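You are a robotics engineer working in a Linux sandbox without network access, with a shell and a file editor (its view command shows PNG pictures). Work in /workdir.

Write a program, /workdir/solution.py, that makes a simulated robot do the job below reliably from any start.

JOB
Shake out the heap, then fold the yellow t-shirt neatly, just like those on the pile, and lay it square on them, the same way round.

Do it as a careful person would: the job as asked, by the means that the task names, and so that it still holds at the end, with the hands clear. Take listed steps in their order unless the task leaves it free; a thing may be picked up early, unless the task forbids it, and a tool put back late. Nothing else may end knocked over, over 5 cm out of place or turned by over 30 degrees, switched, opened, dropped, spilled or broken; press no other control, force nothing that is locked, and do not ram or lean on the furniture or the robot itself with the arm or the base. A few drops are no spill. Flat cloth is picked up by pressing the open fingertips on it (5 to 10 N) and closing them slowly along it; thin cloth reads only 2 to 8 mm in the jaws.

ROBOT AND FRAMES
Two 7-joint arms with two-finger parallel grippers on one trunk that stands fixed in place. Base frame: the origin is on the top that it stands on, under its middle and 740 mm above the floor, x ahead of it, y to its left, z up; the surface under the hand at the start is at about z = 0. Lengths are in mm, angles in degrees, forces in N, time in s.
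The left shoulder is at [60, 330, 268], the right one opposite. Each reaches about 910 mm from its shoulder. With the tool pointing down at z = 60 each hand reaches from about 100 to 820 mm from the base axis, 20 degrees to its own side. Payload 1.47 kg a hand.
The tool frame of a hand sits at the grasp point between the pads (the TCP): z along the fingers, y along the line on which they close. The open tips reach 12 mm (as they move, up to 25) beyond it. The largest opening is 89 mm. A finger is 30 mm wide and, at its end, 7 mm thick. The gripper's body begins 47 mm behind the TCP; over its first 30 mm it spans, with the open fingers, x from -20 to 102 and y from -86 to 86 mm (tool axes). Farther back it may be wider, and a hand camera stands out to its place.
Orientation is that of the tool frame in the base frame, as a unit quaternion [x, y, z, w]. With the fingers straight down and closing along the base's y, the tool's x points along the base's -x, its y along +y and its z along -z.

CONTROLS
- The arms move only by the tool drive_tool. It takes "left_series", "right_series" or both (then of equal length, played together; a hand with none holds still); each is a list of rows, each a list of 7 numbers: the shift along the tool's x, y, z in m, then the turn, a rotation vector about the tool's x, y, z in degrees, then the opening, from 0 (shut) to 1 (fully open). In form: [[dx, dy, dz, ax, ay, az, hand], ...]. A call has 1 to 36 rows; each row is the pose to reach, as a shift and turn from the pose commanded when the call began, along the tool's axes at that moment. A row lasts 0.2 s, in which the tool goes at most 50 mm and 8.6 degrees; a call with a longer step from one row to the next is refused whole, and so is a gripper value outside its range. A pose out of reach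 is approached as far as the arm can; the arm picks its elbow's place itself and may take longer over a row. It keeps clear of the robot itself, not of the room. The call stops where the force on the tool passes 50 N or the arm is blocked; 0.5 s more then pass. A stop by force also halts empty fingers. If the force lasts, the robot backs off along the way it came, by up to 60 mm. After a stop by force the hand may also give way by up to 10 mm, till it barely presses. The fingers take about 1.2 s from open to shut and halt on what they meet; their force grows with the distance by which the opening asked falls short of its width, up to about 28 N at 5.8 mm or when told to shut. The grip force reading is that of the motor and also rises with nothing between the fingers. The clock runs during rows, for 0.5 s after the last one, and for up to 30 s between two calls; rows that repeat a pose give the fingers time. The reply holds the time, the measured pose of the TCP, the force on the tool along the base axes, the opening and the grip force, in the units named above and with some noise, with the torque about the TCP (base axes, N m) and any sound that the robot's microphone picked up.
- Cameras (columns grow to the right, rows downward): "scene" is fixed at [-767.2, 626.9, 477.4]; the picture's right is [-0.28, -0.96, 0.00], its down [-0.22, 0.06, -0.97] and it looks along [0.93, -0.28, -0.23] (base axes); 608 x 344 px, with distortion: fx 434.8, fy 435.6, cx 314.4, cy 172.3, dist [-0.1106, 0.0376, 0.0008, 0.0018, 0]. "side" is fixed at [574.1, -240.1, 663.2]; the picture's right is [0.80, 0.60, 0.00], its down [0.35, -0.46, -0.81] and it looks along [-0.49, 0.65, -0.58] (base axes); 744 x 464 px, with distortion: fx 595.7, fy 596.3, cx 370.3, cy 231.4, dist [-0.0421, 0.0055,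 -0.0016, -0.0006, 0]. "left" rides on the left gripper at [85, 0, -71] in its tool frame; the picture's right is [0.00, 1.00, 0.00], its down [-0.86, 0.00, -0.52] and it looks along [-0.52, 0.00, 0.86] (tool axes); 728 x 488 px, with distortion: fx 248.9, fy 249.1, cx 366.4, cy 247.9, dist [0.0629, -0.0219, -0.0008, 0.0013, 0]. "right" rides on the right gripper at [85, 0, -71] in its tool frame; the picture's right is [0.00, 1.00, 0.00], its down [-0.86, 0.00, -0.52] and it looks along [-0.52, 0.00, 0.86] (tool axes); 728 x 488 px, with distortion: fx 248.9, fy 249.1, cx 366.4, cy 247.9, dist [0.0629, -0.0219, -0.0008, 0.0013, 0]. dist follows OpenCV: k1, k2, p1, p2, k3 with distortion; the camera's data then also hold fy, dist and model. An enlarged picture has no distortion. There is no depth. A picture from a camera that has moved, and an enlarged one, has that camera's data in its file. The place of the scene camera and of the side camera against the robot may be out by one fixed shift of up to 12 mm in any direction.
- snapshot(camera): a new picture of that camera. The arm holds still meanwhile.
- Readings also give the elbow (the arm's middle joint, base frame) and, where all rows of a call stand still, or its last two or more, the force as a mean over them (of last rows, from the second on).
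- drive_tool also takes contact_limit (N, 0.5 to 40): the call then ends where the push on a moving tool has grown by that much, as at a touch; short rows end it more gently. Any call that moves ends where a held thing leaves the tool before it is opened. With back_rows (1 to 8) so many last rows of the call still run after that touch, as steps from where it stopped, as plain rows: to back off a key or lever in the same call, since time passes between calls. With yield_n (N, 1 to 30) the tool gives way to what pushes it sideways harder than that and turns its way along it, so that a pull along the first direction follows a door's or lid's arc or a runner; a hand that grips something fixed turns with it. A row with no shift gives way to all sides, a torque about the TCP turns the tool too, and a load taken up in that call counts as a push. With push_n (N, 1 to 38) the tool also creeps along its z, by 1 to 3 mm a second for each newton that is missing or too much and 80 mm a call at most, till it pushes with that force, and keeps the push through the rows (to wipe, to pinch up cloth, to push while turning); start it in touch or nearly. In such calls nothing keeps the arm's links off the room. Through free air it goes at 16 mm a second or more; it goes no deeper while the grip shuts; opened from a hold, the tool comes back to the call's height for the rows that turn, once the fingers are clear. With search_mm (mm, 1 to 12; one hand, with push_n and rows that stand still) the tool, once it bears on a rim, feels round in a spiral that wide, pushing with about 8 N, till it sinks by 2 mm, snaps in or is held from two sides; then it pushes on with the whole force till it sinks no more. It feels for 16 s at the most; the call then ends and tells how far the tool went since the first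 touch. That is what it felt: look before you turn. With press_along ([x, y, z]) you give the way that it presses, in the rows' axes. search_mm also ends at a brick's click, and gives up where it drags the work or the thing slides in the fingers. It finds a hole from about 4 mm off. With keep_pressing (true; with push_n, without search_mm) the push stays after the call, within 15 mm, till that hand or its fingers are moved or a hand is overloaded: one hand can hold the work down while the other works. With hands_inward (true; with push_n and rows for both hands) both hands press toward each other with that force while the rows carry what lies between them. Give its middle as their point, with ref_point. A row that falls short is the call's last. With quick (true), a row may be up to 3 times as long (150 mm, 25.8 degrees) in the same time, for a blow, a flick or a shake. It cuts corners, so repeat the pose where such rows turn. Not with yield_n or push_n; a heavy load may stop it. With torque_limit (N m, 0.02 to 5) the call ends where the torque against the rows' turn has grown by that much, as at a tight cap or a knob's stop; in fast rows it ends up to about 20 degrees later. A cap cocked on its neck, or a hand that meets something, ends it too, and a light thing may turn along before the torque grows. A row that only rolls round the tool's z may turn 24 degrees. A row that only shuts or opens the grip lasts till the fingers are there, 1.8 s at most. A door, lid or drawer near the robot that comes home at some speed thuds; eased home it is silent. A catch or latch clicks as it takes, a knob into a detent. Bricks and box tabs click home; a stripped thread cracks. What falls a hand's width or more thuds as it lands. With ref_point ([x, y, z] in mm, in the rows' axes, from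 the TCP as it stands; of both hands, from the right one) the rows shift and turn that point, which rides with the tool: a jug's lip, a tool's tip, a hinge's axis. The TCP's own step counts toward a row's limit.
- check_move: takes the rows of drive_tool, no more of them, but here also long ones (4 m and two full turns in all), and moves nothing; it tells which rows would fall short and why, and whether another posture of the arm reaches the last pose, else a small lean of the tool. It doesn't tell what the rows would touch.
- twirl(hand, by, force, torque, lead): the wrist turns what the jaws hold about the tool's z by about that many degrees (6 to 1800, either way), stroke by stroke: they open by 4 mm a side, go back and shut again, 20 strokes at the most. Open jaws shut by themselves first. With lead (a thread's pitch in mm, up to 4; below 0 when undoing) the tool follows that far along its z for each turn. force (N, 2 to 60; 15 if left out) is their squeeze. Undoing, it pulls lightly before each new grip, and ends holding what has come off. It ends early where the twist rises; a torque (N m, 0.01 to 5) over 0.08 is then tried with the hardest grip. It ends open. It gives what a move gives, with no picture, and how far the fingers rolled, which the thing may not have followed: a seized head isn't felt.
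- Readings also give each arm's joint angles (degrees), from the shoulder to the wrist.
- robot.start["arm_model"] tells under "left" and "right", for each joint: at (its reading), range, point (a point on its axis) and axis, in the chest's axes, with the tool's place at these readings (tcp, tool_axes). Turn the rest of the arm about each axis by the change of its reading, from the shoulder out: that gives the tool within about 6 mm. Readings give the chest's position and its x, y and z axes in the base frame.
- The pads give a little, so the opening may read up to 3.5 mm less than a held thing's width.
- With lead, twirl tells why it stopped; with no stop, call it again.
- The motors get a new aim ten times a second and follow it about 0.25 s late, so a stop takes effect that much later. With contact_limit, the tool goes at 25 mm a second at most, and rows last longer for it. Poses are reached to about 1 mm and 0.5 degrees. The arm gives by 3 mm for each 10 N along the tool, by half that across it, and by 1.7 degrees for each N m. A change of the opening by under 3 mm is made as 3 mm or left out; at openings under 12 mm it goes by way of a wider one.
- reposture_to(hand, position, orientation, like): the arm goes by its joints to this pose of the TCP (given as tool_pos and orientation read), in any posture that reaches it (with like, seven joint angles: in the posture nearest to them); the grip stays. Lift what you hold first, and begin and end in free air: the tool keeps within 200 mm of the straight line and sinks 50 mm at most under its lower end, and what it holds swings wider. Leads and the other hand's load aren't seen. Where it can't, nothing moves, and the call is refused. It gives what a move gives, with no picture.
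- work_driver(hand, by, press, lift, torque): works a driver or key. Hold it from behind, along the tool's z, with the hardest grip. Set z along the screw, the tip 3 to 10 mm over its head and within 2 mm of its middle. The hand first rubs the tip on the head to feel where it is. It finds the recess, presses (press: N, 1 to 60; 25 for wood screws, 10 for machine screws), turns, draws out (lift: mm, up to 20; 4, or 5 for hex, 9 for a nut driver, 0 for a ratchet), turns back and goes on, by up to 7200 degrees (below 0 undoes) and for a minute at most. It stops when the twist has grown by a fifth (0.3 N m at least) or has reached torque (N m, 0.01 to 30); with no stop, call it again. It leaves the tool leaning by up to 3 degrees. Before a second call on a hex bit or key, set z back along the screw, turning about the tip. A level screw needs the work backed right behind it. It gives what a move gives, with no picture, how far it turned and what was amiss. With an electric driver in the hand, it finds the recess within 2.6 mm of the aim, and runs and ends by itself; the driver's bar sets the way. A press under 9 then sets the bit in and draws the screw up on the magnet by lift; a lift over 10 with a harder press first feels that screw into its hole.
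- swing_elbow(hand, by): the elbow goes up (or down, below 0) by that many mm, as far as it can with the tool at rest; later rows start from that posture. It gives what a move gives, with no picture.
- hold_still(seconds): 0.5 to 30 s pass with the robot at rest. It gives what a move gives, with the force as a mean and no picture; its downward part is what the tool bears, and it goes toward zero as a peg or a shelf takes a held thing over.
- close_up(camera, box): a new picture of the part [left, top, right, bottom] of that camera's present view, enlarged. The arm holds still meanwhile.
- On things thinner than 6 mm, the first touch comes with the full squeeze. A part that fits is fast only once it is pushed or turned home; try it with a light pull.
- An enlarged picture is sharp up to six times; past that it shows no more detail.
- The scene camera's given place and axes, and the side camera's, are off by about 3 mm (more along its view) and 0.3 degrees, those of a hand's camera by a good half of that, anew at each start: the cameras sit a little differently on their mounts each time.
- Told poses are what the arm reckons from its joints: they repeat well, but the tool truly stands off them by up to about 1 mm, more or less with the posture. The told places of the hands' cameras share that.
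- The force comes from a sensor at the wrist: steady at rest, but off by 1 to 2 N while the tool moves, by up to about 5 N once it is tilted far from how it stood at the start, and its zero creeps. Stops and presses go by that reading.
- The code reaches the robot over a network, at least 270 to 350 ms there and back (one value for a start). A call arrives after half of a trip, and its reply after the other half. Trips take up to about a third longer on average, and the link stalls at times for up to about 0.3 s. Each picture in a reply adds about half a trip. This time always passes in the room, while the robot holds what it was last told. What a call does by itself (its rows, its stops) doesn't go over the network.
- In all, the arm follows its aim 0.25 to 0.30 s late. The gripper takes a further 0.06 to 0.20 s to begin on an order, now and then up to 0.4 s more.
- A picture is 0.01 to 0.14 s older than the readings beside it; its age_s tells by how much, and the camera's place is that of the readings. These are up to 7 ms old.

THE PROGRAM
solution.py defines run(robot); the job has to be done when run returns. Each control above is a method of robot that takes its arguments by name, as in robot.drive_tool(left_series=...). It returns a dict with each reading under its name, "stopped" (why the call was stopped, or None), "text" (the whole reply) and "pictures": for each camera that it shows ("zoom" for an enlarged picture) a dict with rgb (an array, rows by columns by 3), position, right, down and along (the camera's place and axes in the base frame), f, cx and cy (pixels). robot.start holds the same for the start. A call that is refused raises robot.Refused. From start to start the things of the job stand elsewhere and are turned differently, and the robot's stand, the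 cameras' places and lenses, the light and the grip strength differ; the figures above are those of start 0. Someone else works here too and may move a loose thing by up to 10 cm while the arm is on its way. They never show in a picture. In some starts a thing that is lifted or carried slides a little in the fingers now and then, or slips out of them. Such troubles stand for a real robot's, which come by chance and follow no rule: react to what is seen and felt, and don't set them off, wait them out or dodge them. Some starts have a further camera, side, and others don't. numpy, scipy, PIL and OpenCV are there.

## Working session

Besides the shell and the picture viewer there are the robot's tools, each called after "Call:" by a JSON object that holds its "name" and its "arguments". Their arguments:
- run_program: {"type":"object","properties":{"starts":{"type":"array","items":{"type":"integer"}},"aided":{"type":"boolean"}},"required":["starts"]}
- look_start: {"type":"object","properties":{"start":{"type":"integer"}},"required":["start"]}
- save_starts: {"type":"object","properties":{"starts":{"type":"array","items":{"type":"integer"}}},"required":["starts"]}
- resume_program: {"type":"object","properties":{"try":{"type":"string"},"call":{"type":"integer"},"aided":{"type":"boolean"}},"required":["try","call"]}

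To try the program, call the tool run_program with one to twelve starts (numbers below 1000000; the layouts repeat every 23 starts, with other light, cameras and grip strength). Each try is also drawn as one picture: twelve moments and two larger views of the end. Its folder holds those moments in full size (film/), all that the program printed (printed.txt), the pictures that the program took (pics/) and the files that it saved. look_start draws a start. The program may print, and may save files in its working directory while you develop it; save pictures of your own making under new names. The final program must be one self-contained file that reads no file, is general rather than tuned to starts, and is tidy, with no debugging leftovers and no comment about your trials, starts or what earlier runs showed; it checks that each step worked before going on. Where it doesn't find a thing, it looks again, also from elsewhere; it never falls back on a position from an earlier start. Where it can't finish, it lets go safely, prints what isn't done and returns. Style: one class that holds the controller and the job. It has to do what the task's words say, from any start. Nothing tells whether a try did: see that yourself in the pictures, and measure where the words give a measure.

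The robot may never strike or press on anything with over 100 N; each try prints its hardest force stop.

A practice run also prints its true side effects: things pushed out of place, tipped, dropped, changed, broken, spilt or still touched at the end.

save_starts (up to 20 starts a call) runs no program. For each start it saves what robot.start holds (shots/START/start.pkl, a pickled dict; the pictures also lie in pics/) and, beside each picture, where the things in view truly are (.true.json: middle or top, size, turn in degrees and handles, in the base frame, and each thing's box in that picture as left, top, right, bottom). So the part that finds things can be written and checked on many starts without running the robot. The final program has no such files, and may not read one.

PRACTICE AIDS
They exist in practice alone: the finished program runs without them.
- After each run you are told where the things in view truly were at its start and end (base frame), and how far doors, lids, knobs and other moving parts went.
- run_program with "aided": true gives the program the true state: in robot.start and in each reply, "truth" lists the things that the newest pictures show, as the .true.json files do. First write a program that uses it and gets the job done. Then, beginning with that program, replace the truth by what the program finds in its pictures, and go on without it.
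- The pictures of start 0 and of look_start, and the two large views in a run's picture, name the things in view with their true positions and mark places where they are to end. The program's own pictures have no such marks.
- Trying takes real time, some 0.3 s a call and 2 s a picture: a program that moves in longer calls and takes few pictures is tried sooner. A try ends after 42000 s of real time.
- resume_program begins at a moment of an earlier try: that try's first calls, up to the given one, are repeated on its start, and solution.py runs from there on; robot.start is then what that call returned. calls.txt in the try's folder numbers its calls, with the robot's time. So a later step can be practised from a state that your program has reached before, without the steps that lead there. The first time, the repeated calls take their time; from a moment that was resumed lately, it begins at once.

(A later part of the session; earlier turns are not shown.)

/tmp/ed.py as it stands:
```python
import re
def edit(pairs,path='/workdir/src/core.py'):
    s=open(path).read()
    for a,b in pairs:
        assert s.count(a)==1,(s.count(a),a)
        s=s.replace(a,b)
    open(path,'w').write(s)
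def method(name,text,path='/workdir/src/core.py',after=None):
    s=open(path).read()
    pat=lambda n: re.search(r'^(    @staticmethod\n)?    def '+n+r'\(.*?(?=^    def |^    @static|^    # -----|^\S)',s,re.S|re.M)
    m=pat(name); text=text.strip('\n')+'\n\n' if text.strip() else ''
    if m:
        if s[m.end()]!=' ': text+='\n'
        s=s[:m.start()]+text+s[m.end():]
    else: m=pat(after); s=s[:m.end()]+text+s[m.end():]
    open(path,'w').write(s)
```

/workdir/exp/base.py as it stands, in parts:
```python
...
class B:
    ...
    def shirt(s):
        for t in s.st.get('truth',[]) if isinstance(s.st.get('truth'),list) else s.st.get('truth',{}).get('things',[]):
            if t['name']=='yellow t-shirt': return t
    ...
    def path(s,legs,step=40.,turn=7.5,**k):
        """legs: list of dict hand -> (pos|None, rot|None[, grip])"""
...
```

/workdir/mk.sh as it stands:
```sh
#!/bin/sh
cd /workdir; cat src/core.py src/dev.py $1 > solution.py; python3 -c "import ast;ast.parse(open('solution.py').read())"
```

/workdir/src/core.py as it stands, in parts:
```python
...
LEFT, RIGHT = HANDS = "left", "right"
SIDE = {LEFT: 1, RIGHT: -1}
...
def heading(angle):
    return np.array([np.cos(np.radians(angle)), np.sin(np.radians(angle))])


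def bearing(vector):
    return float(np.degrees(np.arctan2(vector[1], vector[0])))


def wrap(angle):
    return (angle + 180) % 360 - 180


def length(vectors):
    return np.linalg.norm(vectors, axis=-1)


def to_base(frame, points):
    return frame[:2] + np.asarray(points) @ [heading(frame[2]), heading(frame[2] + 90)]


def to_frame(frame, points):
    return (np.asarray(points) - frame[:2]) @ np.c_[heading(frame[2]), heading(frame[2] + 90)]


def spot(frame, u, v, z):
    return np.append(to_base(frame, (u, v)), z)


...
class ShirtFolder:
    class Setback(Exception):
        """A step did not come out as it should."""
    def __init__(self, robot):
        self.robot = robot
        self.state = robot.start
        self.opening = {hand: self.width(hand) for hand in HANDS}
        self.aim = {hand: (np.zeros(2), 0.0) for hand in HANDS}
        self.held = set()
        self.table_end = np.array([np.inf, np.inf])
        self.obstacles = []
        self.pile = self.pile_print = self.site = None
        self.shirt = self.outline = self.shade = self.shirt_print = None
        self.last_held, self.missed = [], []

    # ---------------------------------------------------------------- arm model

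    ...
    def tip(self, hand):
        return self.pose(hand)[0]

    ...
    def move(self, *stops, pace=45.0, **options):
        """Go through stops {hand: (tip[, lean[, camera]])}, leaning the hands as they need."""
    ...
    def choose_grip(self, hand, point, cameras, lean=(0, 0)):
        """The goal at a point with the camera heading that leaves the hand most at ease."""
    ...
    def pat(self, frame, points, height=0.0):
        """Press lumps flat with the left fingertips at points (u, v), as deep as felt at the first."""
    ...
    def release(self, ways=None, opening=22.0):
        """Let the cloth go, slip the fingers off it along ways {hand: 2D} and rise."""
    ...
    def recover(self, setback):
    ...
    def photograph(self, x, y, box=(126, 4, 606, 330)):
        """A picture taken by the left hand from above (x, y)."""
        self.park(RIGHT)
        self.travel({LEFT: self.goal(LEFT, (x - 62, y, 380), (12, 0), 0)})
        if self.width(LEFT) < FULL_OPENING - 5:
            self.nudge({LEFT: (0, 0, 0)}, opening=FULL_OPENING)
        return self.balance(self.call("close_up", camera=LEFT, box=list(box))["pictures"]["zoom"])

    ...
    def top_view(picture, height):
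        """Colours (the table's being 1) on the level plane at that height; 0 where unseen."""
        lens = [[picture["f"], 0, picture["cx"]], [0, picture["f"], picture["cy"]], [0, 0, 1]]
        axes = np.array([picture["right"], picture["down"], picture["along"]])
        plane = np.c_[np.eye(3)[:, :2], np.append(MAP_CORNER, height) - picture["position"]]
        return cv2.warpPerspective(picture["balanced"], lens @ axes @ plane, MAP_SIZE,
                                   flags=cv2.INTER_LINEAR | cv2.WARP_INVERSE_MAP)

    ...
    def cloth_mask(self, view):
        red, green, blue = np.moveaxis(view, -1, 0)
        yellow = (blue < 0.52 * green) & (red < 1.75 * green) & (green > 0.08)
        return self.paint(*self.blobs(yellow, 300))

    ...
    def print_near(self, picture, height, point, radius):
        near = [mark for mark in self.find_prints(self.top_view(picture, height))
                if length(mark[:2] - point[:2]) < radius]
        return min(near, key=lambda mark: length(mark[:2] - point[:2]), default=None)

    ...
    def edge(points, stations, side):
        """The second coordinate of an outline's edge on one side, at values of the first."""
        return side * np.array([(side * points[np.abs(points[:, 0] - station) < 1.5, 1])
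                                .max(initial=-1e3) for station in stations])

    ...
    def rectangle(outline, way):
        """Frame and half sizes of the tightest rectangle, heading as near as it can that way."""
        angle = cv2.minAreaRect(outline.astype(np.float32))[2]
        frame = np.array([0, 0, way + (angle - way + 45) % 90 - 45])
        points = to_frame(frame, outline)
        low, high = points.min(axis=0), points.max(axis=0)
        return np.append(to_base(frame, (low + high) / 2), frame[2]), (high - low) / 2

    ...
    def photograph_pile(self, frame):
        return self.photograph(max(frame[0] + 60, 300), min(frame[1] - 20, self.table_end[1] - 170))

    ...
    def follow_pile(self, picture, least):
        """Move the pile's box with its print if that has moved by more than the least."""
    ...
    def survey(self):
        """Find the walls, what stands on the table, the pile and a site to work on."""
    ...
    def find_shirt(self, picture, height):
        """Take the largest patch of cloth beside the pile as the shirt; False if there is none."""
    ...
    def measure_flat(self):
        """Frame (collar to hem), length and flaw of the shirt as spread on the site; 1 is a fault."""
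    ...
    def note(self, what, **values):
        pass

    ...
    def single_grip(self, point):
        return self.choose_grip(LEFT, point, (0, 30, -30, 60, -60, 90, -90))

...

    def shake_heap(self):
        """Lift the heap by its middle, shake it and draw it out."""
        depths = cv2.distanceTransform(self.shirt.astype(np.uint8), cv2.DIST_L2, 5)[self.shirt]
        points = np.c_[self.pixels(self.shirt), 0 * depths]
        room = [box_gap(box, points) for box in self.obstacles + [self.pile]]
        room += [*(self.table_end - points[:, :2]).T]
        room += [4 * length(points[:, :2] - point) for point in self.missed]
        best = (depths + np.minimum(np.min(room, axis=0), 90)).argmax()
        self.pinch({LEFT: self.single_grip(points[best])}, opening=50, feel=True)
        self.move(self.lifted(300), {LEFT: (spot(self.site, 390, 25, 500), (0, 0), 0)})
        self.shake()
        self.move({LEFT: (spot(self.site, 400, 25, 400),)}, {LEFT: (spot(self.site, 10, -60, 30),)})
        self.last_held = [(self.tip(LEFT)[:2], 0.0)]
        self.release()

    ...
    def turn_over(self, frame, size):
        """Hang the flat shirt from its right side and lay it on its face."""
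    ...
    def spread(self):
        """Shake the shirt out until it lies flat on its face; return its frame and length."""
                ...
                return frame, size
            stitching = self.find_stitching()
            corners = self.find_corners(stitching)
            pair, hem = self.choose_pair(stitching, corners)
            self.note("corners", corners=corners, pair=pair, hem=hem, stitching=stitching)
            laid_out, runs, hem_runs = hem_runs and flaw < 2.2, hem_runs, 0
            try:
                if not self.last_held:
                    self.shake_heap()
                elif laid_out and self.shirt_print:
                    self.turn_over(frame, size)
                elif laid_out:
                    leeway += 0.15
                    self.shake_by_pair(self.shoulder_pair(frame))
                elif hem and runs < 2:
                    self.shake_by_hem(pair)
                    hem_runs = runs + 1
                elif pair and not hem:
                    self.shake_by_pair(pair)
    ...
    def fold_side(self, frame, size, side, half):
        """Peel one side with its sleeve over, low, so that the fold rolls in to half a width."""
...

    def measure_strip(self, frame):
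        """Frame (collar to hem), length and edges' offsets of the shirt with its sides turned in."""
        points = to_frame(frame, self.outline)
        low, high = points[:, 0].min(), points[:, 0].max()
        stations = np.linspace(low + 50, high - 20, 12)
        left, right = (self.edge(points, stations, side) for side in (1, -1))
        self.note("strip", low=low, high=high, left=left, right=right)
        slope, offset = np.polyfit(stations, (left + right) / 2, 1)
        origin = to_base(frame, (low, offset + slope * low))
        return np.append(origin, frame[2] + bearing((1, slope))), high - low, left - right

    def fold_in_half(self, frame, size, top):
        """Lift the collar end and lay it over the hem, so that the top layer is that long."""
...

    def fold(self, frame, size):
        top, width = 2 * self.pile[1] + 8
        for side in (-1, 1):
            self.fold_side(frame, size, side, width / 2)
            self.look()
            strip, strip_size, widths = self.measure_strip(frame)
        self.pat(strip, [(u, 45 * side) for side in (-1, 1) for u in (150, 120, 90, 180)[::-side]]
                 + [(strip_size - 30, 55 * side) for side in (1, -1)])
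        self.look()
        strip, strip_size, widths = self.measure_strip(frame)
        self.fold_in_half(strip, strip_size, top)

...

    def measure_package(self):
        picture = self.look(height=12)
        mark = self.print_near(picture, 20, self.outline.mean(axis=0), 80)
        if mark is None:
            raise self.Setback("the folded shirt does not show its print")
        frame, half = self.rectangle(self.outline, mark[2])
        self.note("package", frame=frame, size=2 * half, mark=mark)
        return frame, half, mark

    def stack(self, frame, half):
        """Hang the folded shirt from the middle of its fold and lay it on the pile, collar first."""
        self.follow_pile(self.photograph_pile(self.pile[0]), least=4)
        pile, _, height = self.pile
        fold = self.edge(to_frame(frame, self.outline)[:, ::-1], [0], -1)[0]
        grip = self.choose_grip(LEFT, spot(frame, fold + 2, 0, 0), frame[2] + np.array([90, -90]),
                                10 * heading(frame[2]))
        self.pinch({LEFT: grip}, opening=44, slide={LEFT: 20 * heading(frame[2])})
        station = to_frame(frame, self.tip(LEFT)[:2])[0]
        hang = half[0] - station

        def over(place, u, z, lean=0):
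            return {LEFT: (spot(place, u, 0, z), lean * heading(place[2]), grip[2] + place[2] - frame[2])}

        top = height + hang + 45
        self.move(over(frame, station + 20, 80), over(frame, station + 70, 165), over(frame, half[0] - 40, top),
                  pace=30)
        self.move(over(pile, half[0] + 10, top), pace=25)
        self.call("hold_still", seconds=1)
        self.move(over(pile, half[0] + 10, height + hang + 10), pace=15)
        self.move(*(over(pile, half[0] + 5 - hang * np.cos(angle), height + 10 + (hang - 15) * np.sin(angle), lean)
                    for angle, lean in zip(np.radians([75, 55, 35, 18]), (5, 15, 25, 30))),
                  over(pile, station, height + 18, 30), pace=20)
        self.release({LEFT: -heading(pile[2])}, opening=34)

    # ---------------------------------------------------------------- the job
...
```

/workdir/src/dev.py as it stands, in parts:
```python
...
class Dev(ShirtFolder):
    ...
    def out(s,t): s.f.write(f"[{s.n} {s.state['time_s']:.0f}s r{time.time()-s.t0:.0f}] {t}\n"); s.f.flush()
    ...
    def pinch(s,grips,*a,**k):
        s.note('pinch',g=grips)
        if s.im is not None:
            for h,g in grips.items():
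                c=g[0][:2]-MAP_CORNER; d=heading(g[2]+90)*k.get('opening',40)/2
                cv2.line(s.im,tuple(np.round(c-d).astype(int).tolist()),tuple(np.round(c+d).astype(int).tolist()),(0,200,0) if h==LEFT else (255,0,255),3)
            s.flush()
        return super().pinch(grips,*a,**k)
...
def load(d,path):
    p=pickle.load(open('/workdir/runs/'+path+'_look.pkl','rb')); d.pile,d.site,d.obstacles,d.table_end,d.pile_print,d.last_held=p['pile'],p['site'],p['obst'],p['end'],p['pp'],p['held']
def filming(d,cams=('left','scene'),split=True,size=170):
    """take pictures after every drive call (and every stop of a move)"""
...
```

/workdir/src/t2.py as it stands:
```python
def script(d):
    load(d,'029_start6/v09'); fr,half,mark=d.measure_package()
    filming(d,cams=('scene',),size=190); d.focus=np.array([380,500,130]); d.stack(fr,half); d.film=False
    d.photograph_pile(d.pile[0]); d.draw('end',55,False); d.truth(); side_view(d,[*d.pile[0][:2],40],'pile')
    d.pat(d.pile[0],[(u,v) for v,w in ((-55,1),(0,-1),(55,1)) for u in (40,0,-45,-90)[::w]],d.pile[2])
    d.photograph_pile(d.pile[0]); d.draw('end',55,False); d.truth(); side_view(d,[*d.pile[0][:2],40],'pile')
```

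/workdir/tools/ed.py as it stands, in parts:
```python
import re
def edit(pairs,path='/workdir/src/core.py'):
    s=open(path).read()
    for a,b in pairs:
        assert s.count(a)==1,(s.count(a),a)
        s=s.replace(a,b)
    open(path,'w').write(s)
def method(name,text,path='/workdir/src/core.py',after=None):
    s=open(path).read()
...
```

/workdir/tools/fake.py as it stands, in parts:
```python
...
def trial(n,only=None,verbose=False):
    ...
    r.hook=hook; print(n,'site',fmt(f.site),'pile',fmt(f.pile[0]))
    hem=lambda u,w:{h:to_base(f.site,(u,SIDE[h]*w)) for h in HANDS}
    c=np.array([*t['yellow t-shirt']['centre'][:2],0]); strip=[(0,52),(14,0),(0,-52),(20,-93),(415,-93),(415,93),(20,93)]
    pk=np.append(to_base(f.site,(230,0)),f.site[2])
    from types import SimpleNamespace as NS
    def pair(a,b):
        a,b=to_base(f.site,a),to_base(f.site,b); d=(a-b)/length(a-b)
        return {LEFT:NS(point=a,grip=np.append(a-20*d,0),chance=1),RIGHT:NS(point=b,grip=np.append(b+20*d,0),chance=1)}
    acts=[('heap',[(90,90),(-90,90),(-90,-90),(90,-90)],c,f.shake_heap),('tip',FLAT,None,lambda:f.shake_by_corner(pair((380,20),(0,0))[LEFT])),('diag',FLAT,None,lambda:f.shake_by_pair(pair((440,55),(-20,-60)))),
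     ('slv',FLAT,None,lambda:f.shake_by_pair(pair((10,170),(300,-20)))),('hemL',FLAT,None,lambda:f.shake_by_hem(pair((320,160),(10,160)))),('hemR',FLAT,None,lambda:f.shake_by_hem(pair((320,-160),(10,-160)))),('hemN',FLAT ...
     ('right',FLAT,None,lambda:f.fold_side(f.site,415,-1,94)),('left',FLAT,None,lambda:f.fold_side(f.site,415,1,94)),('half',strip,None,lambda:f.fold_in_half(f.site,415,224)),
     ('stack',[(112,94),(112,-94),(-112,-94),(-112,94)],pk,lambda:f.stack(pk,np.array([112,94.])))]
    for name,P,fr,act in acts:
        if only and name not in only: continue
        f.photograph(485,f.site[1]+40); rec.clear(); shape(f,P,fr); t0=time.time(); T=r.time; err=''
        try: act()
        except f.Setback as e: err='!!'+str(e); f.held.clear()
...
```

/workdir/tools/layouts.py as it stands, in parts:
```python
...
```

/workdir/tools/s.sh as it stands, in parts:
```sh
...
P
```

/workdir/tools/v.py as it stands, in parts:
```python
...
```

Call:
{"name": "resume_program", "arguments": {"try": "038_start6", "call": 189, "aided": true}}

```text
start 6: the program ran to its end; ended at 532 s after 51 calls; force stops 0; side effects: none; picture: runs/039_start6/film.png
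truly, at the start (base frame, mm): yellow t-shirt middle [263.0, 307.0, 28.0], its own corners (two of the hem, then the upper outer ends) [[198.0, 317.0, 2.0], [237.0, 234.0, 2.0], [271.0, 211.0, 1.0], [209.0, 383.0, 1.0]], the middle of its top edge [365.0, 298.0, 2.0], 20% lying open; address label middle [495.0, 90.0, 75.0], turned -90.0 degrees; folded yellow t-shirt middle [338.0, 601.0, 31.0], turned -90.0 degrees; label feeder middle [521.0, 90.0, 38.0], turned -90.0 degrees; folded yellow t-shirt middle [343.0, 600.0, 10.0], turned -90.0 degrees; brown carton left top flap middle [382.0, -75.0, 8.0], turned to 0.0 degrees (shut 90.0, open 0.0); brown carton left wall middle [295.0, -75.0, 8.0], turned to 2.0 degrees (shut 90.0, open 0.0); brown carton front top flap middle [386.0, -105.0, 2.0], turned to 0.0 degrees (shut 90.0, open 0.0); brown carton middle [295.0, -105.0, 2.0], turned -90.0 degrees; brown carton left bottom flap middle [208.0, -75.0, 8.0], turned to 0.0 degrees (shut 90.0, open 0.0); brown carton front bottom flap middle [204.0, -105.0, 2.0], turned to 0.0 degrees (shut 90.0, open 0.0)
truly, at the end (base frame, mm): yellow t-shirt middle [344.0, 604.0, 53.0], its own corners (two of the hem, then the upper outer ends) [[433.0, 659.0, 43.0], [411.0, 581.0, 46.0], [437.0, 533.0, 47.0], [396.0, 679.0, 43.0]], the middle of its top edge [438.0, 573.0, 63.0], 29% lying open; brown carton back top flap middle [386.0, -265.0, 11.0], turned to 0.0 degrees (shut 90.0, open 0.0); brown carton back wall middle [295.0, -265.0, 11.0], turned to 178.0 degrees (shut 90.0, open 0.0); brown carton back bottom flap middle [204.0, -265.0, 11.0], turned to 0.0 degrees (shut 90.0, open 0.0); folded yellow t-shirt middle [338.0, 601.0, 31.0], turned -90.0 degrees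; brown carton front top flap middle [386.0, -105.0, 2.0], turned to 0.0 degrees (shut 90.0, open 0.0); brown carton middle [295.0, -105.0, 2.0], turned -90.0 degrees; brown carton left top flap middle [382.0, -75.0, 8.0], turned to 0.0 degrees (shut 90.0, open 0.0); brown carton left wall middle [295.0, -75.0, 8.0], turned to 2.0 degrees (shut 90.0, open 0.0); folded yellow t-shirt middle [343.0, 600.0, 10.0], turned -90.0 degrees; brown carton front bottom flap middle [204.0, -105.0, 2.0], turned to 0.0 degrees (shut 90.0, open 0.0); brown carton left bottom flap middle [208.0, -75.0, 8.0], turned to 0.0 degrees (shut 90.0, open 0.0)
truly, parts that move: brown carton left top flap turns from 90 (shut) to 0 (open) degrees: 0 at the start, 0 to 0 on the way, 0 at the end; brown carton left wall turns from 90 (shut) to 0 (open) degrees: 2 at the start, 2 to 2 on the way, 2 at the end; brown carton front top flap turns from 90 (shut) to 0 (open) degrees: 0 at the start, 0 to 0 on the way, 0 at the end; brown carton left bottom flap turns from 90 (shut) to 0 (open) degrees: 0 at the start, 0 to 0 on the way, 0 at the end; brown carton front bottom flap turns from 90 (shut) to 0 (open) degrees: 0 at the start, 0 to 0 on the way, 0 at the end; brown carton back top flap turns from 90 (shut) to 0 (open) degrees: 0 at the start, 0 to 0 on the way, 0 at the end; brown carton back wall turns from 90 (shut) to 0 (open) degrees: 178 at the start, 178 to 178 on the way, 178 at the end; brown carton back bottom flap turns from 90 (shut) to 0 (open) degrees: 0 at the start, 0 to 0 on the way, 0 at the end
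```

```bash
cd /workdir; tools/s.sh 039_start6 0 0 24; grep -E "truth|floor|>>|push_n|!!" runs/039_start6/log.txt | sed -E 's/ \[[-0-9,]+\] \[[-0-9,]+\]//' | cut -c1-150
```

```text
[1 450s r1] # package frame=[447,315,12] size=[235,200] mark=[440,310,10]
[1 450s r1] # truth own=[[504,365,9],[517,284,8],[474,293,14],[451,373,9]] neck=[550,339,2] open=0.3 top=35.0
[1 450s r1] # >> stack 
[7 465s r33]   l[355,297,9]t9 F1 w4.3 r[350,-300,300]t0 F0 w88.8 drive push_n 
[38 502s r458] # truth own=[[435,655,43],[411,581,47],[437,535,48],[397,677,43]] neck=[440,572,73] open=0.3 top=93.0
[39 502s r459] # >> pat 
[44 511s r528]   l[378,550,51]t1 F6 w30.0 r[350,-300,300]t0 F0 w88.8 drive push_n 
[44 511s r528] # floor z=14.3
[50 531s r735] # truth own=[[433,659,43],[411,581,46],[437,533,47],[396,679,43]] neck=[438,573,63] open=0.3 top=78.0
```

View /workdir/viz/a.jpg

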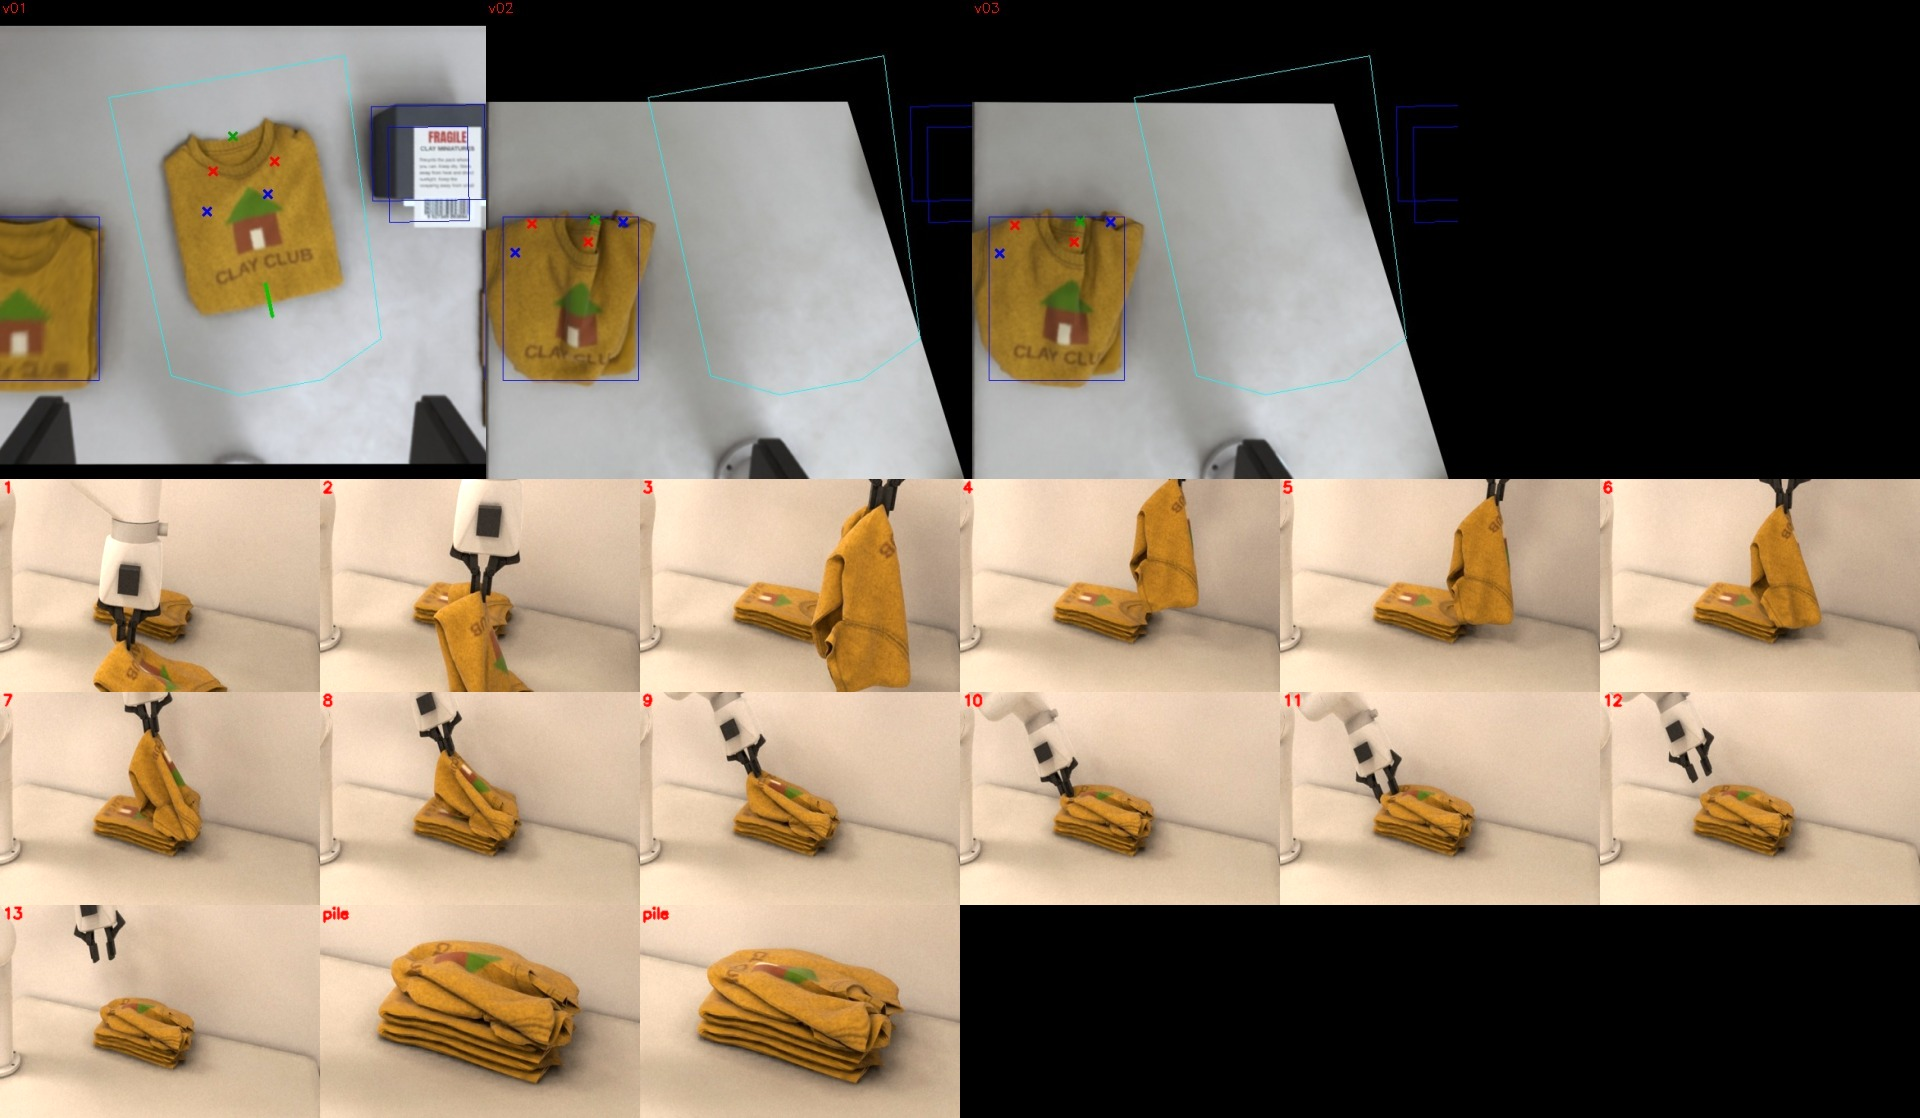

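```bash
cd /workdir && python3 - <<'P'
import sys; sys.path.insert(0,'tools')
from ed import *
method('stack','''    def stack(self, frame, half):
        """Carry the folded shirt by its sides, near the fold, and lay it on the pile, collar first."""
        self.follow_pile(self.photograph_pile(self.pile[0]), least=4)
        pile, _, height = self.pile
        station = 78 - half[0]
        points = to_frame(frame, self.outline)
        edges = {hand: abs(self.edge(points, [station], SIDE[hand])[0]) for hand in HANDS}
        inward = {hand: -SIDE[hand] * heading(frame[2] + 90) for hand in HANDS}
        self.pinch({hand: self.choose_grip(hand, spot(frame, station, SIDE[hand] * (edges[hand] - 4), 0),
                                           (frame[2],), 15 * inward[hand]) for hand in HANDS},
                   opening=48, slide={hand: 20 * inward[hand] for hand in HANDS})
        holds = {hand: to_frame(frame, self.tip(hand)[:2]) for hand in HANDS}

        def over(place, ahead, z, slack=0):
            return {hand: (spot(place, u + ahead, v - SIDE[hand] * slack, z),
                           -15 * SIDE[hand] * heading(place[2] + 90), place[2])
                    for hand, (u, v) in holds.items()}

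        self.move(over(frame, 5, 70, 1), over(frame, 20, height + 150, 2), pace=25)
        self.move(over(pile, 75, height + 150, 2), pace=30)
        self.move(over(pile, 75, height + 115, 2), over(pile, 40, height + 75, 1),
                  over(pile, 0, height + 42), over(pile, -22, height + 26), pace=15)
        self.move(over(pile, 0, height + 20), pace=10)
        self.release({hand: SIDE[hand] * heading(pile[2] + 90) for hand in HANDS}, opening=32)
''')
P
./mk.sh src/t2.py; python3 tools/fake.py 6,0,2,14,3,12 stack
```

```text
6 site [220,275,10] pile [338,601,0]
 stack 23s cpu0.8 apart  36 room   3 own 200 reach 273-441 lean 22 j6  15 j7  57 p 15/15 | room   2 own 192 reach 371-647 lean 68 j6  -8 j7  77 p 15/15 
0 site [220,265,10] pile [235,574,8]
 stack 22s cpu0.8 apart  20 room   3 own 140 reach 270-410 lean 15 j6  26 j7  65 p 15/15 | room   3 own 192 reach 371-628 lean 47 j6  -3 j7  72 p 34/14 
2 site [230,160,12] pile [266,489,-3]
 stack 22s cpu0.8 apart  14 room   3 own 135 reach 199-385 lean 15 j6  19 j7  59 p 15/15 | room   3 own 192 reach 371-628 lean 25 j6  24 j7  81 p 13/ 2 
14 site [210,100,14] pile [251,435,-6]
 stack 22s cpu0.8 apart  12 room   1 own 122 reach 187-372 lean 15 j6  14 j7  52 p 15/15 | room   3 own 192 reach 339-608 lean 29 j6 -11 j7  82 p 29/13 
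3 site [210,50,14] pile [277,376,5]
 stack 22s cpu0.8 apart  36 room   3 own  83 reach 191-371 lean 15 j6  12 j7  32 p 15/15 | room   3 own 192 reach 303-596 lean 29 j6 -15 j7  68 p 29/13 
12 site [180,20,18] pile [371,363,8]
 stack 22s cpu0.8 apart  41 room   3 own 126 reach 200-402 lean 15 j6   7 j7  42 p 15/15 | room   3 own 192 reach 316-621 lean 20 j6   5 j7  56 p 20/17 
```

Call:
{"name": "resume_program", "arguments": {"try": "038_start6", "call": 189, "aided": true}}

```text
start 6: the program ran to its end; ended at 534 s after 49 calls; force stops 0; side effects: none; picture: runs/040_start6/film.png
truly, at the start (base frame, mm): yellow t-shirt middle [263.0, 307.0, 28.0], its own corners (two of the hem, then the upper outer ends) [[198.0, 317.0, 2.0], [237.0, 234.0, 2.0], [271.0, 211.0, 1.0], [209.0, 383.0, 1.0]], the middle of its top edge [365.0, 298.0, 2.0], 20% lying open; address label middle [495.0, 90.0, 75.0], turned -90.0 degrees; folded yellow t-shirt middle [338.0, 601.0, 31.0], turned -90.0 degrees; label feeder middle [521.0, 90.0, 38.0], turned -90.0 degrees; folded yellow t-shirt middle [343.0, 600.0, 10.0], turned -90.0 degrees; brown carton left top flap middle [382.0, -75.0, 8.0], turned to 0.0 degrees (shut 90.0, open 0.0); brown carton left wall middle [295.0, -75.0, 8.0], turned to 2.0 degrees (shut 90.0, open 0.0); brown carton front top flap middle [386.0, -105.0, 2.0], turned to 0.0 degrees (shut 90.0, open 0.0); brown carton middle [295.0, -105.0, 2.0], turned -90.0 degrees; brown carton left bottom flap middle [208.0, -75.0, 8.0], turned to 0.0 degrees (shut 90.0, open 0.0); brown carton front bottom flap middle [204.0, -105.0, 2.0], turned to 0.0 degrees (shut 90.0, open 0.0)
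truly, at the end (base frame, mm): yellow t-shirt middle [317.0, 605.0, 53.0], its own corners (two of the hem, then the upper outer ends) [[399.0, 658.0, 49.0], [387.0, 559.0, 50.0], [345.0, 585.0, 48.0], [341.0, 671.0, 50.0]], the middle of its top edge [433.0, 616.0, 43.0], 29% lying open; brown carton back top flap middle [386.0, -265.0, 11.0], turned to 0.0 degrees (shut 90.0, open 0.0); brown carton back wall middle [295.0, -265.0, 11.0], turned to 178.0 degrees (shut 90.0, open 0.0); brown carton back bottom flap middle [204.0, -265.0, 11.0], turned to 0.0 degrees (shut 90.0, open 0.0); folded yellow t-shirt middle [340.0, 599.0, 31.0], turned -91.0 degrees; brown carton front top flap middle [386.0, -105.0, 2.0], turned to 0.0 degrees (shut 90.0, open 0.0); brown carton middle [295.0, -105.0, 2.0], turned -90.0 degrees; brown carton left top flap middle [382.0, -75.0, 8.0], turned to 0.0 degrees (shut 90.0, open 0.0); brown carton left wall middle [295.0, -75.0, 8.0], turned to 2.0 degrees (shut 90.0, open 0.0); folded yellow t-shirt middle [345.0, 598.0, 10.0], turned -90.0 degrees; brown carton front bottom flap middle [204.0, -105.0, 2.0], turned to 0.0 degrees (shut 90.0, open 0.0); brown carton left bottom flap middle [208.0, -75.0, 8.0], turned to 0.0 degrees (shut 90.0, open 0.0)
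truly, parts that move: brown carton left top flap turns from 90 (shut) to 0 (open) degrees: 0 at the start, 0 to 0 on the way, 0 at the end; brown carton left wall turns from 90 (shut) to 0 (open) degrees: 2 at the start, 2 to 2 on the way, 2 at the end; brown carton front top flap turns from 90 (shut) to 0 (open) degrees: 0 at the start, 0 to 0 on the way, 0 at the end; brown carton left bottom flap turns from 90 (shut) to 0 (open) degrees: 0 at the start, 0 to 0 on the way, 0 at the end; brown carton front bottom flap turns from 90 (shut) to 0 (open) degrees: 0 at the start, 0 to 0 on the way, 0 at the end; brown carton back top flap turns from 90 (shut) to 0 (open) degrees: 0 at the start, 0 to 0 on the way, 0 at the end; brown carton back wall turns from 90 (shut) to 0 (open) degrees: 178 at the start, 178 to 178 on the way, 178 at the end; brown carton back bottom flap turns from 90 (shut) to 0 (open) degrees: 0 at the start, 0 to 0 on the way, 0 at the end
```

```bash
cd /workdir; tools/s.sh 040_start6 0 0 24; grep -E "truth|floor|>>|push_n|!!" runs/040_start6/log.txt | sed -E 's/ \[[-0-9,]+\] \[[-0-9,]+\]//' | cut -c1-150
```

```text
[1 450s r1] # package frame=[447,315,12] size=[235,200] mark=[440,310,11]
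[1 450s r1] # truth own=[[504,365,9],[517,284,8],[474,293,14],[451,373,9]] neck=[550,339,2] open=0.3 top=35.0
[1 450s r1] # >> stack 
[8 466s r60]   l[393,381,12]t15 F2 w4.8 r[425,235,17]t34 F3 w6.7 drive push_n 
[36 505s r643] # truth own=[[399,659,49],[386,559,50],[350,583,55],[346,670,51]] neck=[432,618,43] open=0.3 top=83.0
[37 505s r643] # >> pat 
[42 515s r719]   l[378,550,52]t0 F6 w30.0 r[350,-299,300]t0 F0 w88.8 drive push_n 
[42 515s r719] # floor z=14.9
[48 533s r935] # truth own=[[399,658,49],[387,559,50],[345,585,48],[341,671,50]] neck=[433,616,43] open=0.3 top=73.0
```

View /workdir/viz/a.jpg

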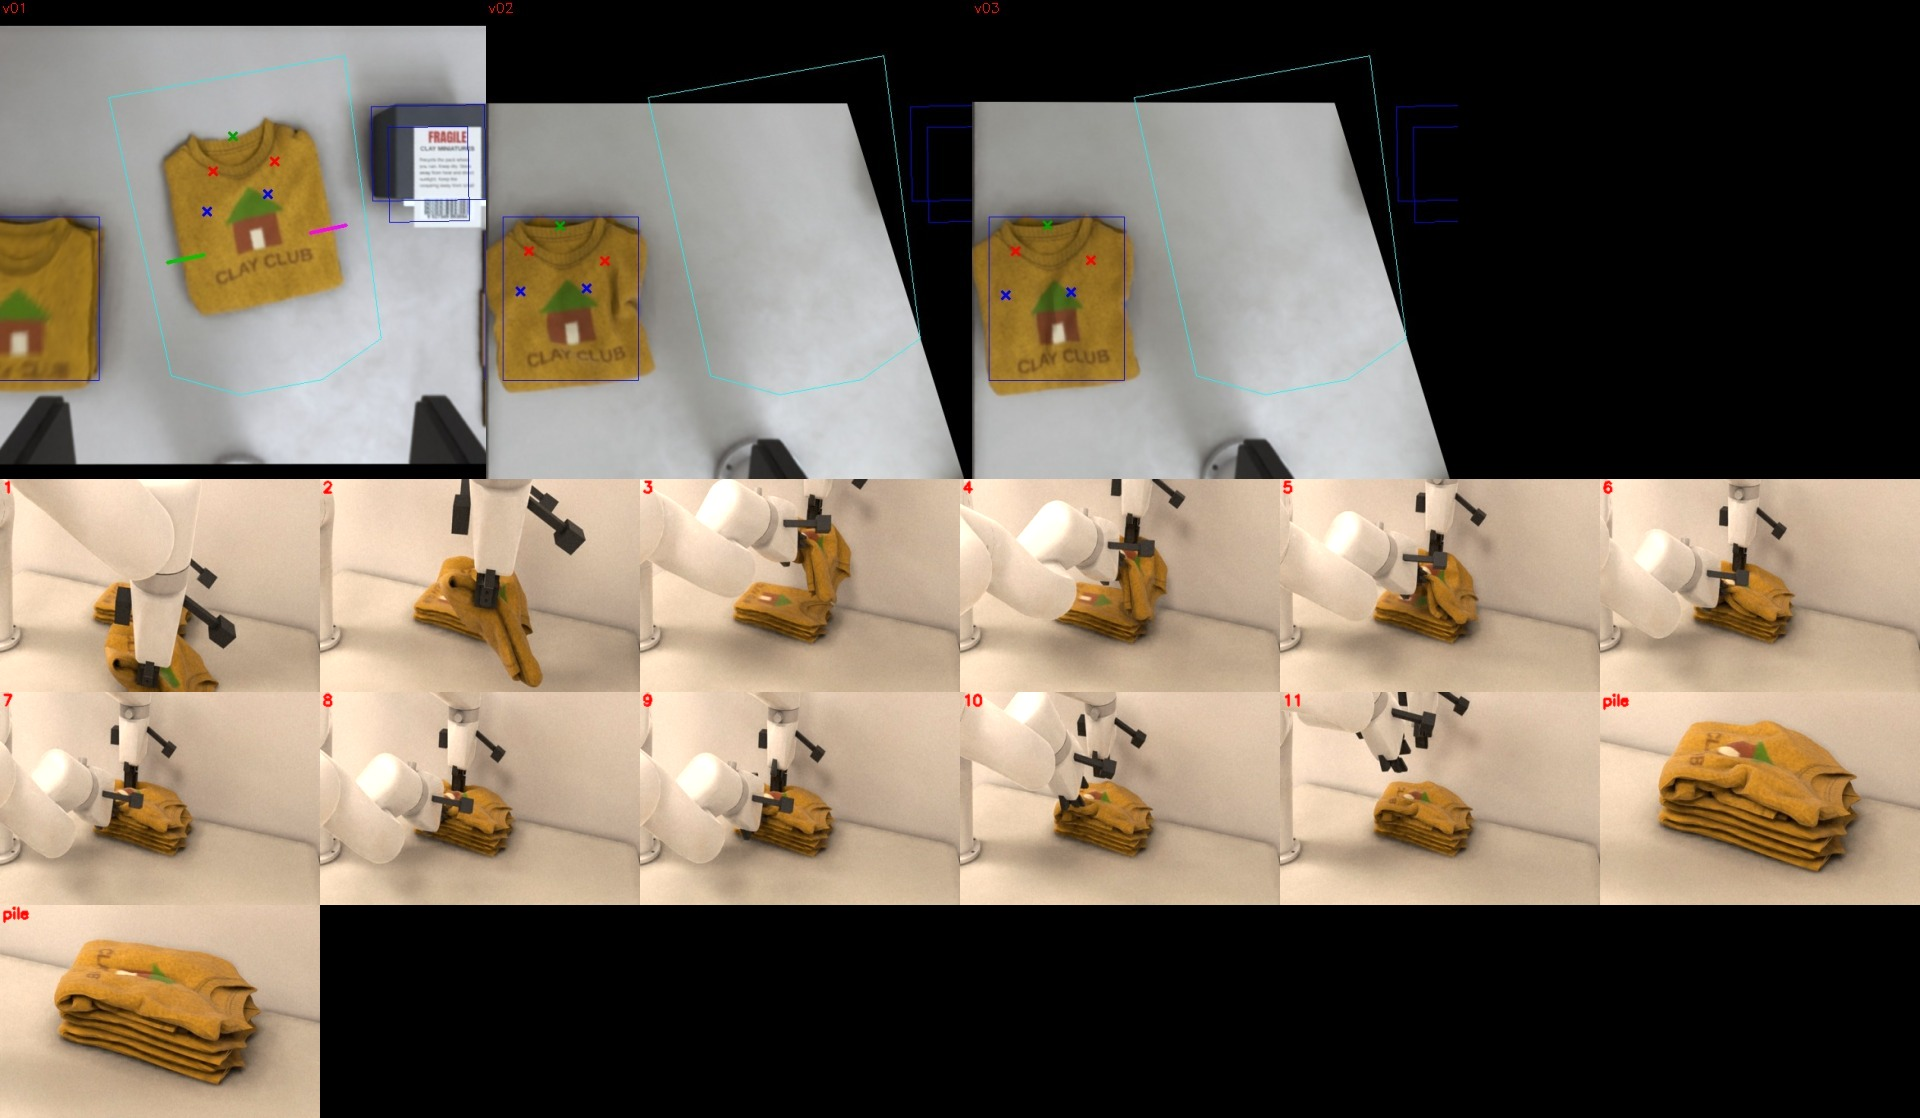

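```bash
cd /workdir && cp src/core.py exp/core_v3.py && python3 - <<'P'
import sys; sys.path.insert(0,'tools')
from ed import *
method('measure_strip','''    def check_side(self, frame, size, side, half):
        self.look()
        edge = side * self.edge(to_frame(frame, self.outline), np.linspace(60, size - 25, 14), side)
        self.note("edges", side=side, edge=edge)
        if np.abs(edge - half).max() > 22:
            raise self.Setback("a side did not fold in straight")

    def measure_strip(self, frame):
        """Frame (collar to hem), length and width of the shirt with its sides turned in."""
        points = to_frame(frame, self.outline)
        low, high = points[:, 0].min(), points[:, 0].max()
        stations = np.linspace(low + 50, high - 25, 12)
        left, right = (self.edge(points, stations, side) for side in (1, -1))
        self.note("strip", low=low, high=high, left=left, right=right)
        slope, offset = np.polyfit(stations, (left + right) / 2, 1)
        origin = to_base(frame, (low, offset + slope * low))
        return np.append(origin, frame[2] + bearing((1, slope))), high - low, left - right
''')
method('fold','''    def fold(self, frame, size):
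        """Turn both sides in, flatten the sleeves and fold the strip in half."""
        top, width = 2 * self.pile[1] + (3, -1)
        for side in (-1, 1):
            self.fold_side(frame, size, side, width / 2)
            self.check_side(frame, size, side, width / 2)
        strip, size, widths = self.measure_strip(frame)
        self.pat(strip, [(u, v) for v, way in ((-55, 1), (0, -1), (55, 1)) for u in (165, 130, 95)[::way]]
                 + [(size - 30, v) for v in (50, -50)])
        self.fold_in_half(strip, size, top)
''')
method('measure_package','''    def measure_package(self):
        """Frame (fold to collar) and half sizes of the folded shirt, and its print in that frame."""
        picture = self.look(height=12)
        mark = self.print_near(picture, 22, self.outline.mean(axis=0), 80)
        if mark is None:
            raise self.Setback("the folded shirt does not show its print")
        frame, half = self.rectangle(self.outline, mark[2])
        mark = np.append(to_frame(frame, mark[:2]), wrap(mark[2] - frame[2]))
        fill = self.shirt.sum() / (4 * half.prod())
        self.note("package", frame=frame, size=2 * half, mark=mark, fill=100 * fill,
                  model=to_frame(self.pile[0], self.pile_print[:2]))
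        if np.abs(half - self.pile[1] - 5).max() > 13 or fill < 0.8 or abs(mark[1]) > 22 or abs(mark[2]) > 14:
            raise self.Setback("the shirt is not folded like those on the pile")
        return frame, half, mark
''')
edit([("""        self.move(over(pile, 0, height + 20), pace=10)
        self.release({hand: SIDE[hand] * heading(pile[2] + 90) for hand in HANDS}, opening=32)
""","""        self.move(over(pile, 11, height + 20, -2), pace=10)
        self.release({hand: SIDE[hand] * heading(pile[2] + 90) for hand in HANDS}, opening=32)
        self.pat(pile, [(u, v) for v, way in ((-55, 1), (0, -1), (55, 1))
                        for u in (45, 5, -35, -85)[::way]], height)

    def check_stack(self, mark):
        """See that the shirt's print lies where it belongs and that nothing juts over the pile."""
        pile, half, height = self.pile
        picture = self.photograph_pile(pile)
        seen = self.print_near(picture, height + 28, pile, 80)
        blobs = self.blobs(self.cloth_mask(self.top_view(picture, height + 18)), 20000)
        if seen is None or not blobs:
            raise self.Setback("the shirt does not lie face up on the pile")
        points = to_frame(pile, blobs[0])
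        jut = np.r_[points.max(axis=0) - half, -points.min(axis=0) - half] - 5
        shift, turn = to_frame(pile, seen[:2]) - mark[:2], wrap(seen[2] - pile[2] - mark[2])
        self.note("placed", jut=jut, shift=shift, turn=turn)
        if jut.max() > 24 or length(shift) > 24 or abs(turn) > 12:
            raise self.Setback("the shirt does not lie square on the pile")
"""),
("""        pile, _, height = self.pile
        station = 78 - half[0]
""","""        pile, _, height = self.pile
        pile = np.append(to_base(pile, (0, -4)), pile[2])
        station = 78 - half[0]
"""),
("""        self.move(over(pile, 75, height + 150, 2), pace=30)
""","""        self.on_pile = True
        self.move(over(pile, 75, height + 150, 2), pace=30)
"""),
("""        self.last_held, self.missed = [], []
""","""        self.last_held, self.missed = [], []
        self.on_pile = False
"""),
("""        best = (depths + np.minimum(np.min(room, axis=0), 90)).argmax()
        self.pinch({LEFT: self.single_grip(points[best])}, opening=50, feel=True)
""","""        return points[(depths + np.minimum(np.min(room, axis=0), 90)).argmax()]

    def shake_heap(self, point):
        \"\"\"Lift the shirt at a point, shake it and draw it out.\"\"\"
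        self.pinch({LEFT: self.single_grip(point)}, opening=50, feel=True)
"""),
("""    def shake_heap(self):
        \"\"\"Lift the heap by its middle, shake it and draw it out.\"\"\"
""","""    def heap_middle(self):
"""),
("""                    self.shake_heap()
                elif laid_out and""","""                    self.shake_heap(self.heap_middle())
                elif laid_out and"""),
("""                else:
                    self.shake_heap()
""","""                else:
                    self.shake_heap(self.heap_middle())
"""),
])
method('run','''    def take_back(self):
        """Lift a shirt that went on the pile badly off it again."""
        pile, _, height = self.pile
        if not self.find_shirt(self.photograph(pile[0] + 60, pile[1] - 150), 4):
            self.shake_heap(spot(pile, 0, 0, height))
        self.on_pile = False

    def attempt(self):
        if self.on_pile:
            self.take_back()
        self.fold(*self.spread())
        frame, half, mark = self.measure_package()
        self.stack(frame, half)
        self.check_stack(mark)

    def run(self):
        try:
            self.survey()
            for _ in range(6):
                try:
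                    self.attempt()
                    print("The shirt lies folded on the pile.")
                    return
                except self.Setback as setback:
                    self.recover(setback)
            print("Not done: the shirt does not lie neatly folded on the pile.")
        except self.Setback as setback:
            print(f"Not done, the shirt is not on the pile: {setback}.")
''')
P
cat > src/t2.py <<'E'
def script(d):
    load(d,'029_start6/v09'); d.look(); fr,size,flaw=d.measure_flat()
    filming(d,cams=('scene',),size=300); d.focus=np.array([420,280,200]); d.zfilm=600
    d.turn_over(fr,size); d.film=False
    look=d.look
    def look2(*a,**k):
        p=look(*a,**k)
        if d.k>=5: d.measure_flat(); raise KeyError
        return p
    d.look=look2; d.spread()
E
sed -i "s/f.shake_heap),/lambda:f.shake_heap(f.heap_middle())),/" tools/fake.py; ./mk.sh src/t2.py; python3 tools/fake.py 6,2,14,3 turn,stack
```

```text
6 site [220,275,10] pile [338,601,0]
 turn  22s cpu0.8 apart  11 room   3 own 325 reach 430-612 lean 20 j6  18 j7  27 p 15/ 3 | room   3 own 192 reach 371-618 lean 25 j6  38 j7  63 p  0/ 0 
 stack 23s cpu0.9 apart  36 room   3 own 200 reach 273-441 lean 22 j6  15 j7  57 p 15/15 | room   2 own 192 reach 371-647 lean 68 j6  -8 j7  77 p 15/15 
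2 site [230,160,12] pile [266,489,-3]
 turn  22s cpu0.9 apart  14 room   3 own 312 reach 438-613 lean 25 j6  19 j7  38 p 21/ 1 | room   3 own 192 reach 371-608 lean 11 j6  30 j7  58 p  0/ 0 
 stack 22s cpu0.9 apart  14 room   3 own 135 reach 199-385 lean 15 j6  19 j7  59 p 15/15 | room   3 own 192 reach 371-628 lean 25 j6  24 j7  81 p 13/ 2 
14 site [210,100,14] pile [251,435,-6]
 turn  22s cpu0.9 apart  22 room   3 own 313 reach 423-625 lean 15 j6  33 j7  44 p 10/ 2 | room   3 own 192 reach 321-570 lean  5 j6  26 j7  56 p  0/ 0 
 stack 22s cpu0.8 apart  12 room   1 own 122 reach 187-372 lean 15 j6  14 j7  52 p 15/15 | room   3 own 192 reach 339-608 lean 29 j6 -11 j7  82 p 29/13 
3 site [210,50,14] pile [277,376,5]
 turn  22s cpu0.9 apart  32 room   3 own 318 reach 427-623 lean 16 j6  36 j7  48 p 10/ 2 | room   3 own 174 reach 283-544 lean  0 j6  24 j7  54 p  0/ 0 
 stack 22s cpu0.8 apart  36 room   3 own  83 reach 191-371 lean 15 j6  12 j7  32 p 15/15 | room   3 own 192 reach 303-596 lean 29 j6 -15 j7  68 p 29/13   File "<stdin>", line 55
    """See that the shirt's print lies where it belongs and that nothing juts over the pile."""
                         ^
SyntaxError: unterminated string literal (detected at line 55)
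```

Call:
{"name": "resume_program", "arguments": {"try": "029_start6", "call": 116, "aided": true}}

```text
start 6: the program ran to its end; ended at 471 s after 80 calls; force stops 0; side effects: none; picture: runs/041_start6/film.png
truly, at the start (base frame, mm): yellow t-shirt middle [263.0, 307.0, 28.0], its own corners (two of the hem, then the upper outer ends) [[198.0, 317.0, 2.0], [237.0, 234.0, 2.0], [271.0, 211.0, 1.0], [209.0, 383.0, 1.0]], the middle of its top edge [365.0, 298.0, 2.0], 20% lying open; address label middle [495.0, 90.0, 75.0], turned -90.0 degrees; folded yellow t-shirt middle [338.0, 601.0, 31.0], turned -90.0 degrees; label feeder middle [521.0, 90.0, 38.0], turned -90.0 degrees; folded yellow t-shirt middle [343.0, 600.0, 10.0], turned -90.0 degrees; brown carton left top flap middle [382.0, -75.0, 8.0], turned to 0.0 degrees (shut 90.0, open 0.0); brown carton left wall middle [295.0, -75.0, 8.0], turned to 2.0 degrees (shut 90.0, open 0.0); brown carton front top flap middle [386.0, -105.0, 2.0], turned to 0.0 degrees (shut 90.0, open 0.0); brown carton middle [295.0, -105.0, 2.0], turned -90.0 degrees; brown carton left bottom flap middle [208.0, -75.0, 8.0], turned to 0.0 degrees (shut 90.0, open 0.0); brown carton front bottom flap middle [204.0, -105.0, 2.0], turned to 0.0 degrees (shut 90.0, open 0.0)
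truly, at the end (base frame, mm): yellow t-shirt middle [429.0, 316.0, 6.0], its own corners (two of the hem, then the upper outer ends) [[664.0, 231.0, 3.0], [608.0, 461.0, 20.0], [293.0, 365.0, 7.0], [353.0, 174.0, 1.0]], the middle of its top edge [241.0, 293.0, 8.0], 78% lying open; brown carton back top flap middle [386.0, -265.0, 11.0], turned to 0.0 degrees (shut 90.0, open 0.0); brown carton back wall middle [295.0, -265.0, 11.0], turned to 178.0 degrees (shut 90.0, open 0.0); brown carton back bottom flap middle [204.0, -265.0, 11.0], turned to 0.0 degrees (shut 90.0, open 0.0); brown carton front top flap middle [386.0, -105.0, 2.0], turned to 0.0 degrees (shut 90.0, open 0.0); brown carton middle [295.0, -105.0, 2.0], turned -90.0 degrees; brown carton left top flap middle [382.0, -75.0, 8.0], turned to 0.0 degrees (shut 90.0, open 0.0); brown carton left wall middle [295.0, -75.0, 8.0], turned to 2.0 degrees (shut 90.0, open 0.0); brown carton front bottom flap middle [204.0, -105.0, 2.0], turned to 0.0 degrees (shut 90.0, open 0.0); address label middle [495.0, 90.0, 75.0], turned -90.0 degrees; brown carton left bottom flap middle [208.0, -75.0, 8.0], turned to 0.0 degrees (shut 90.0, open 0.0); label feeder middle [521.0, 90.0, 38.0], turned -90.0 degrees
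truly, parts that move: brown carton left top flap turns from 90 (shut) to 0 (open) degrees: 0 at the start, 0 to 0 on the way, 0 at the end; brown carton left wall turns from 90 (shut) to 0 (open) degrees: 2 at the start, 2 to 2 on the way, 2 at the end; brown carton front top flap turns from 90 (shut) to 0 (open) degrees: 0 at the start, 0 to 0 on the way, 0 at the end; brown carton left bottom flap turns from 90 (shut) to 0 (open) degrees: 0 at the start, 0 to 0 on the way, 0 at the end; brown carton front bottom flap turns from 90 (shut) to 0 (open) degrees: 0 at the start, 0 to 0 on the way, 0 at the end; brown carton back top flap turns from 90 (shut) to 0 (open) degrees: 0 at the start, 0 to 0 on the way, 0 at the end; brown carton back wall turns from 90 (shut) to 0 (open) degrees: 178 at the start, 178 to 178 on the way, 178 at the end; brown carton back bottom flap turns from 90 (shut) to 0 (open) degrees: 0 at the start, 0 to 0 on the way, 0 at the end
Setback: no room for the left hand.
KeyError
```

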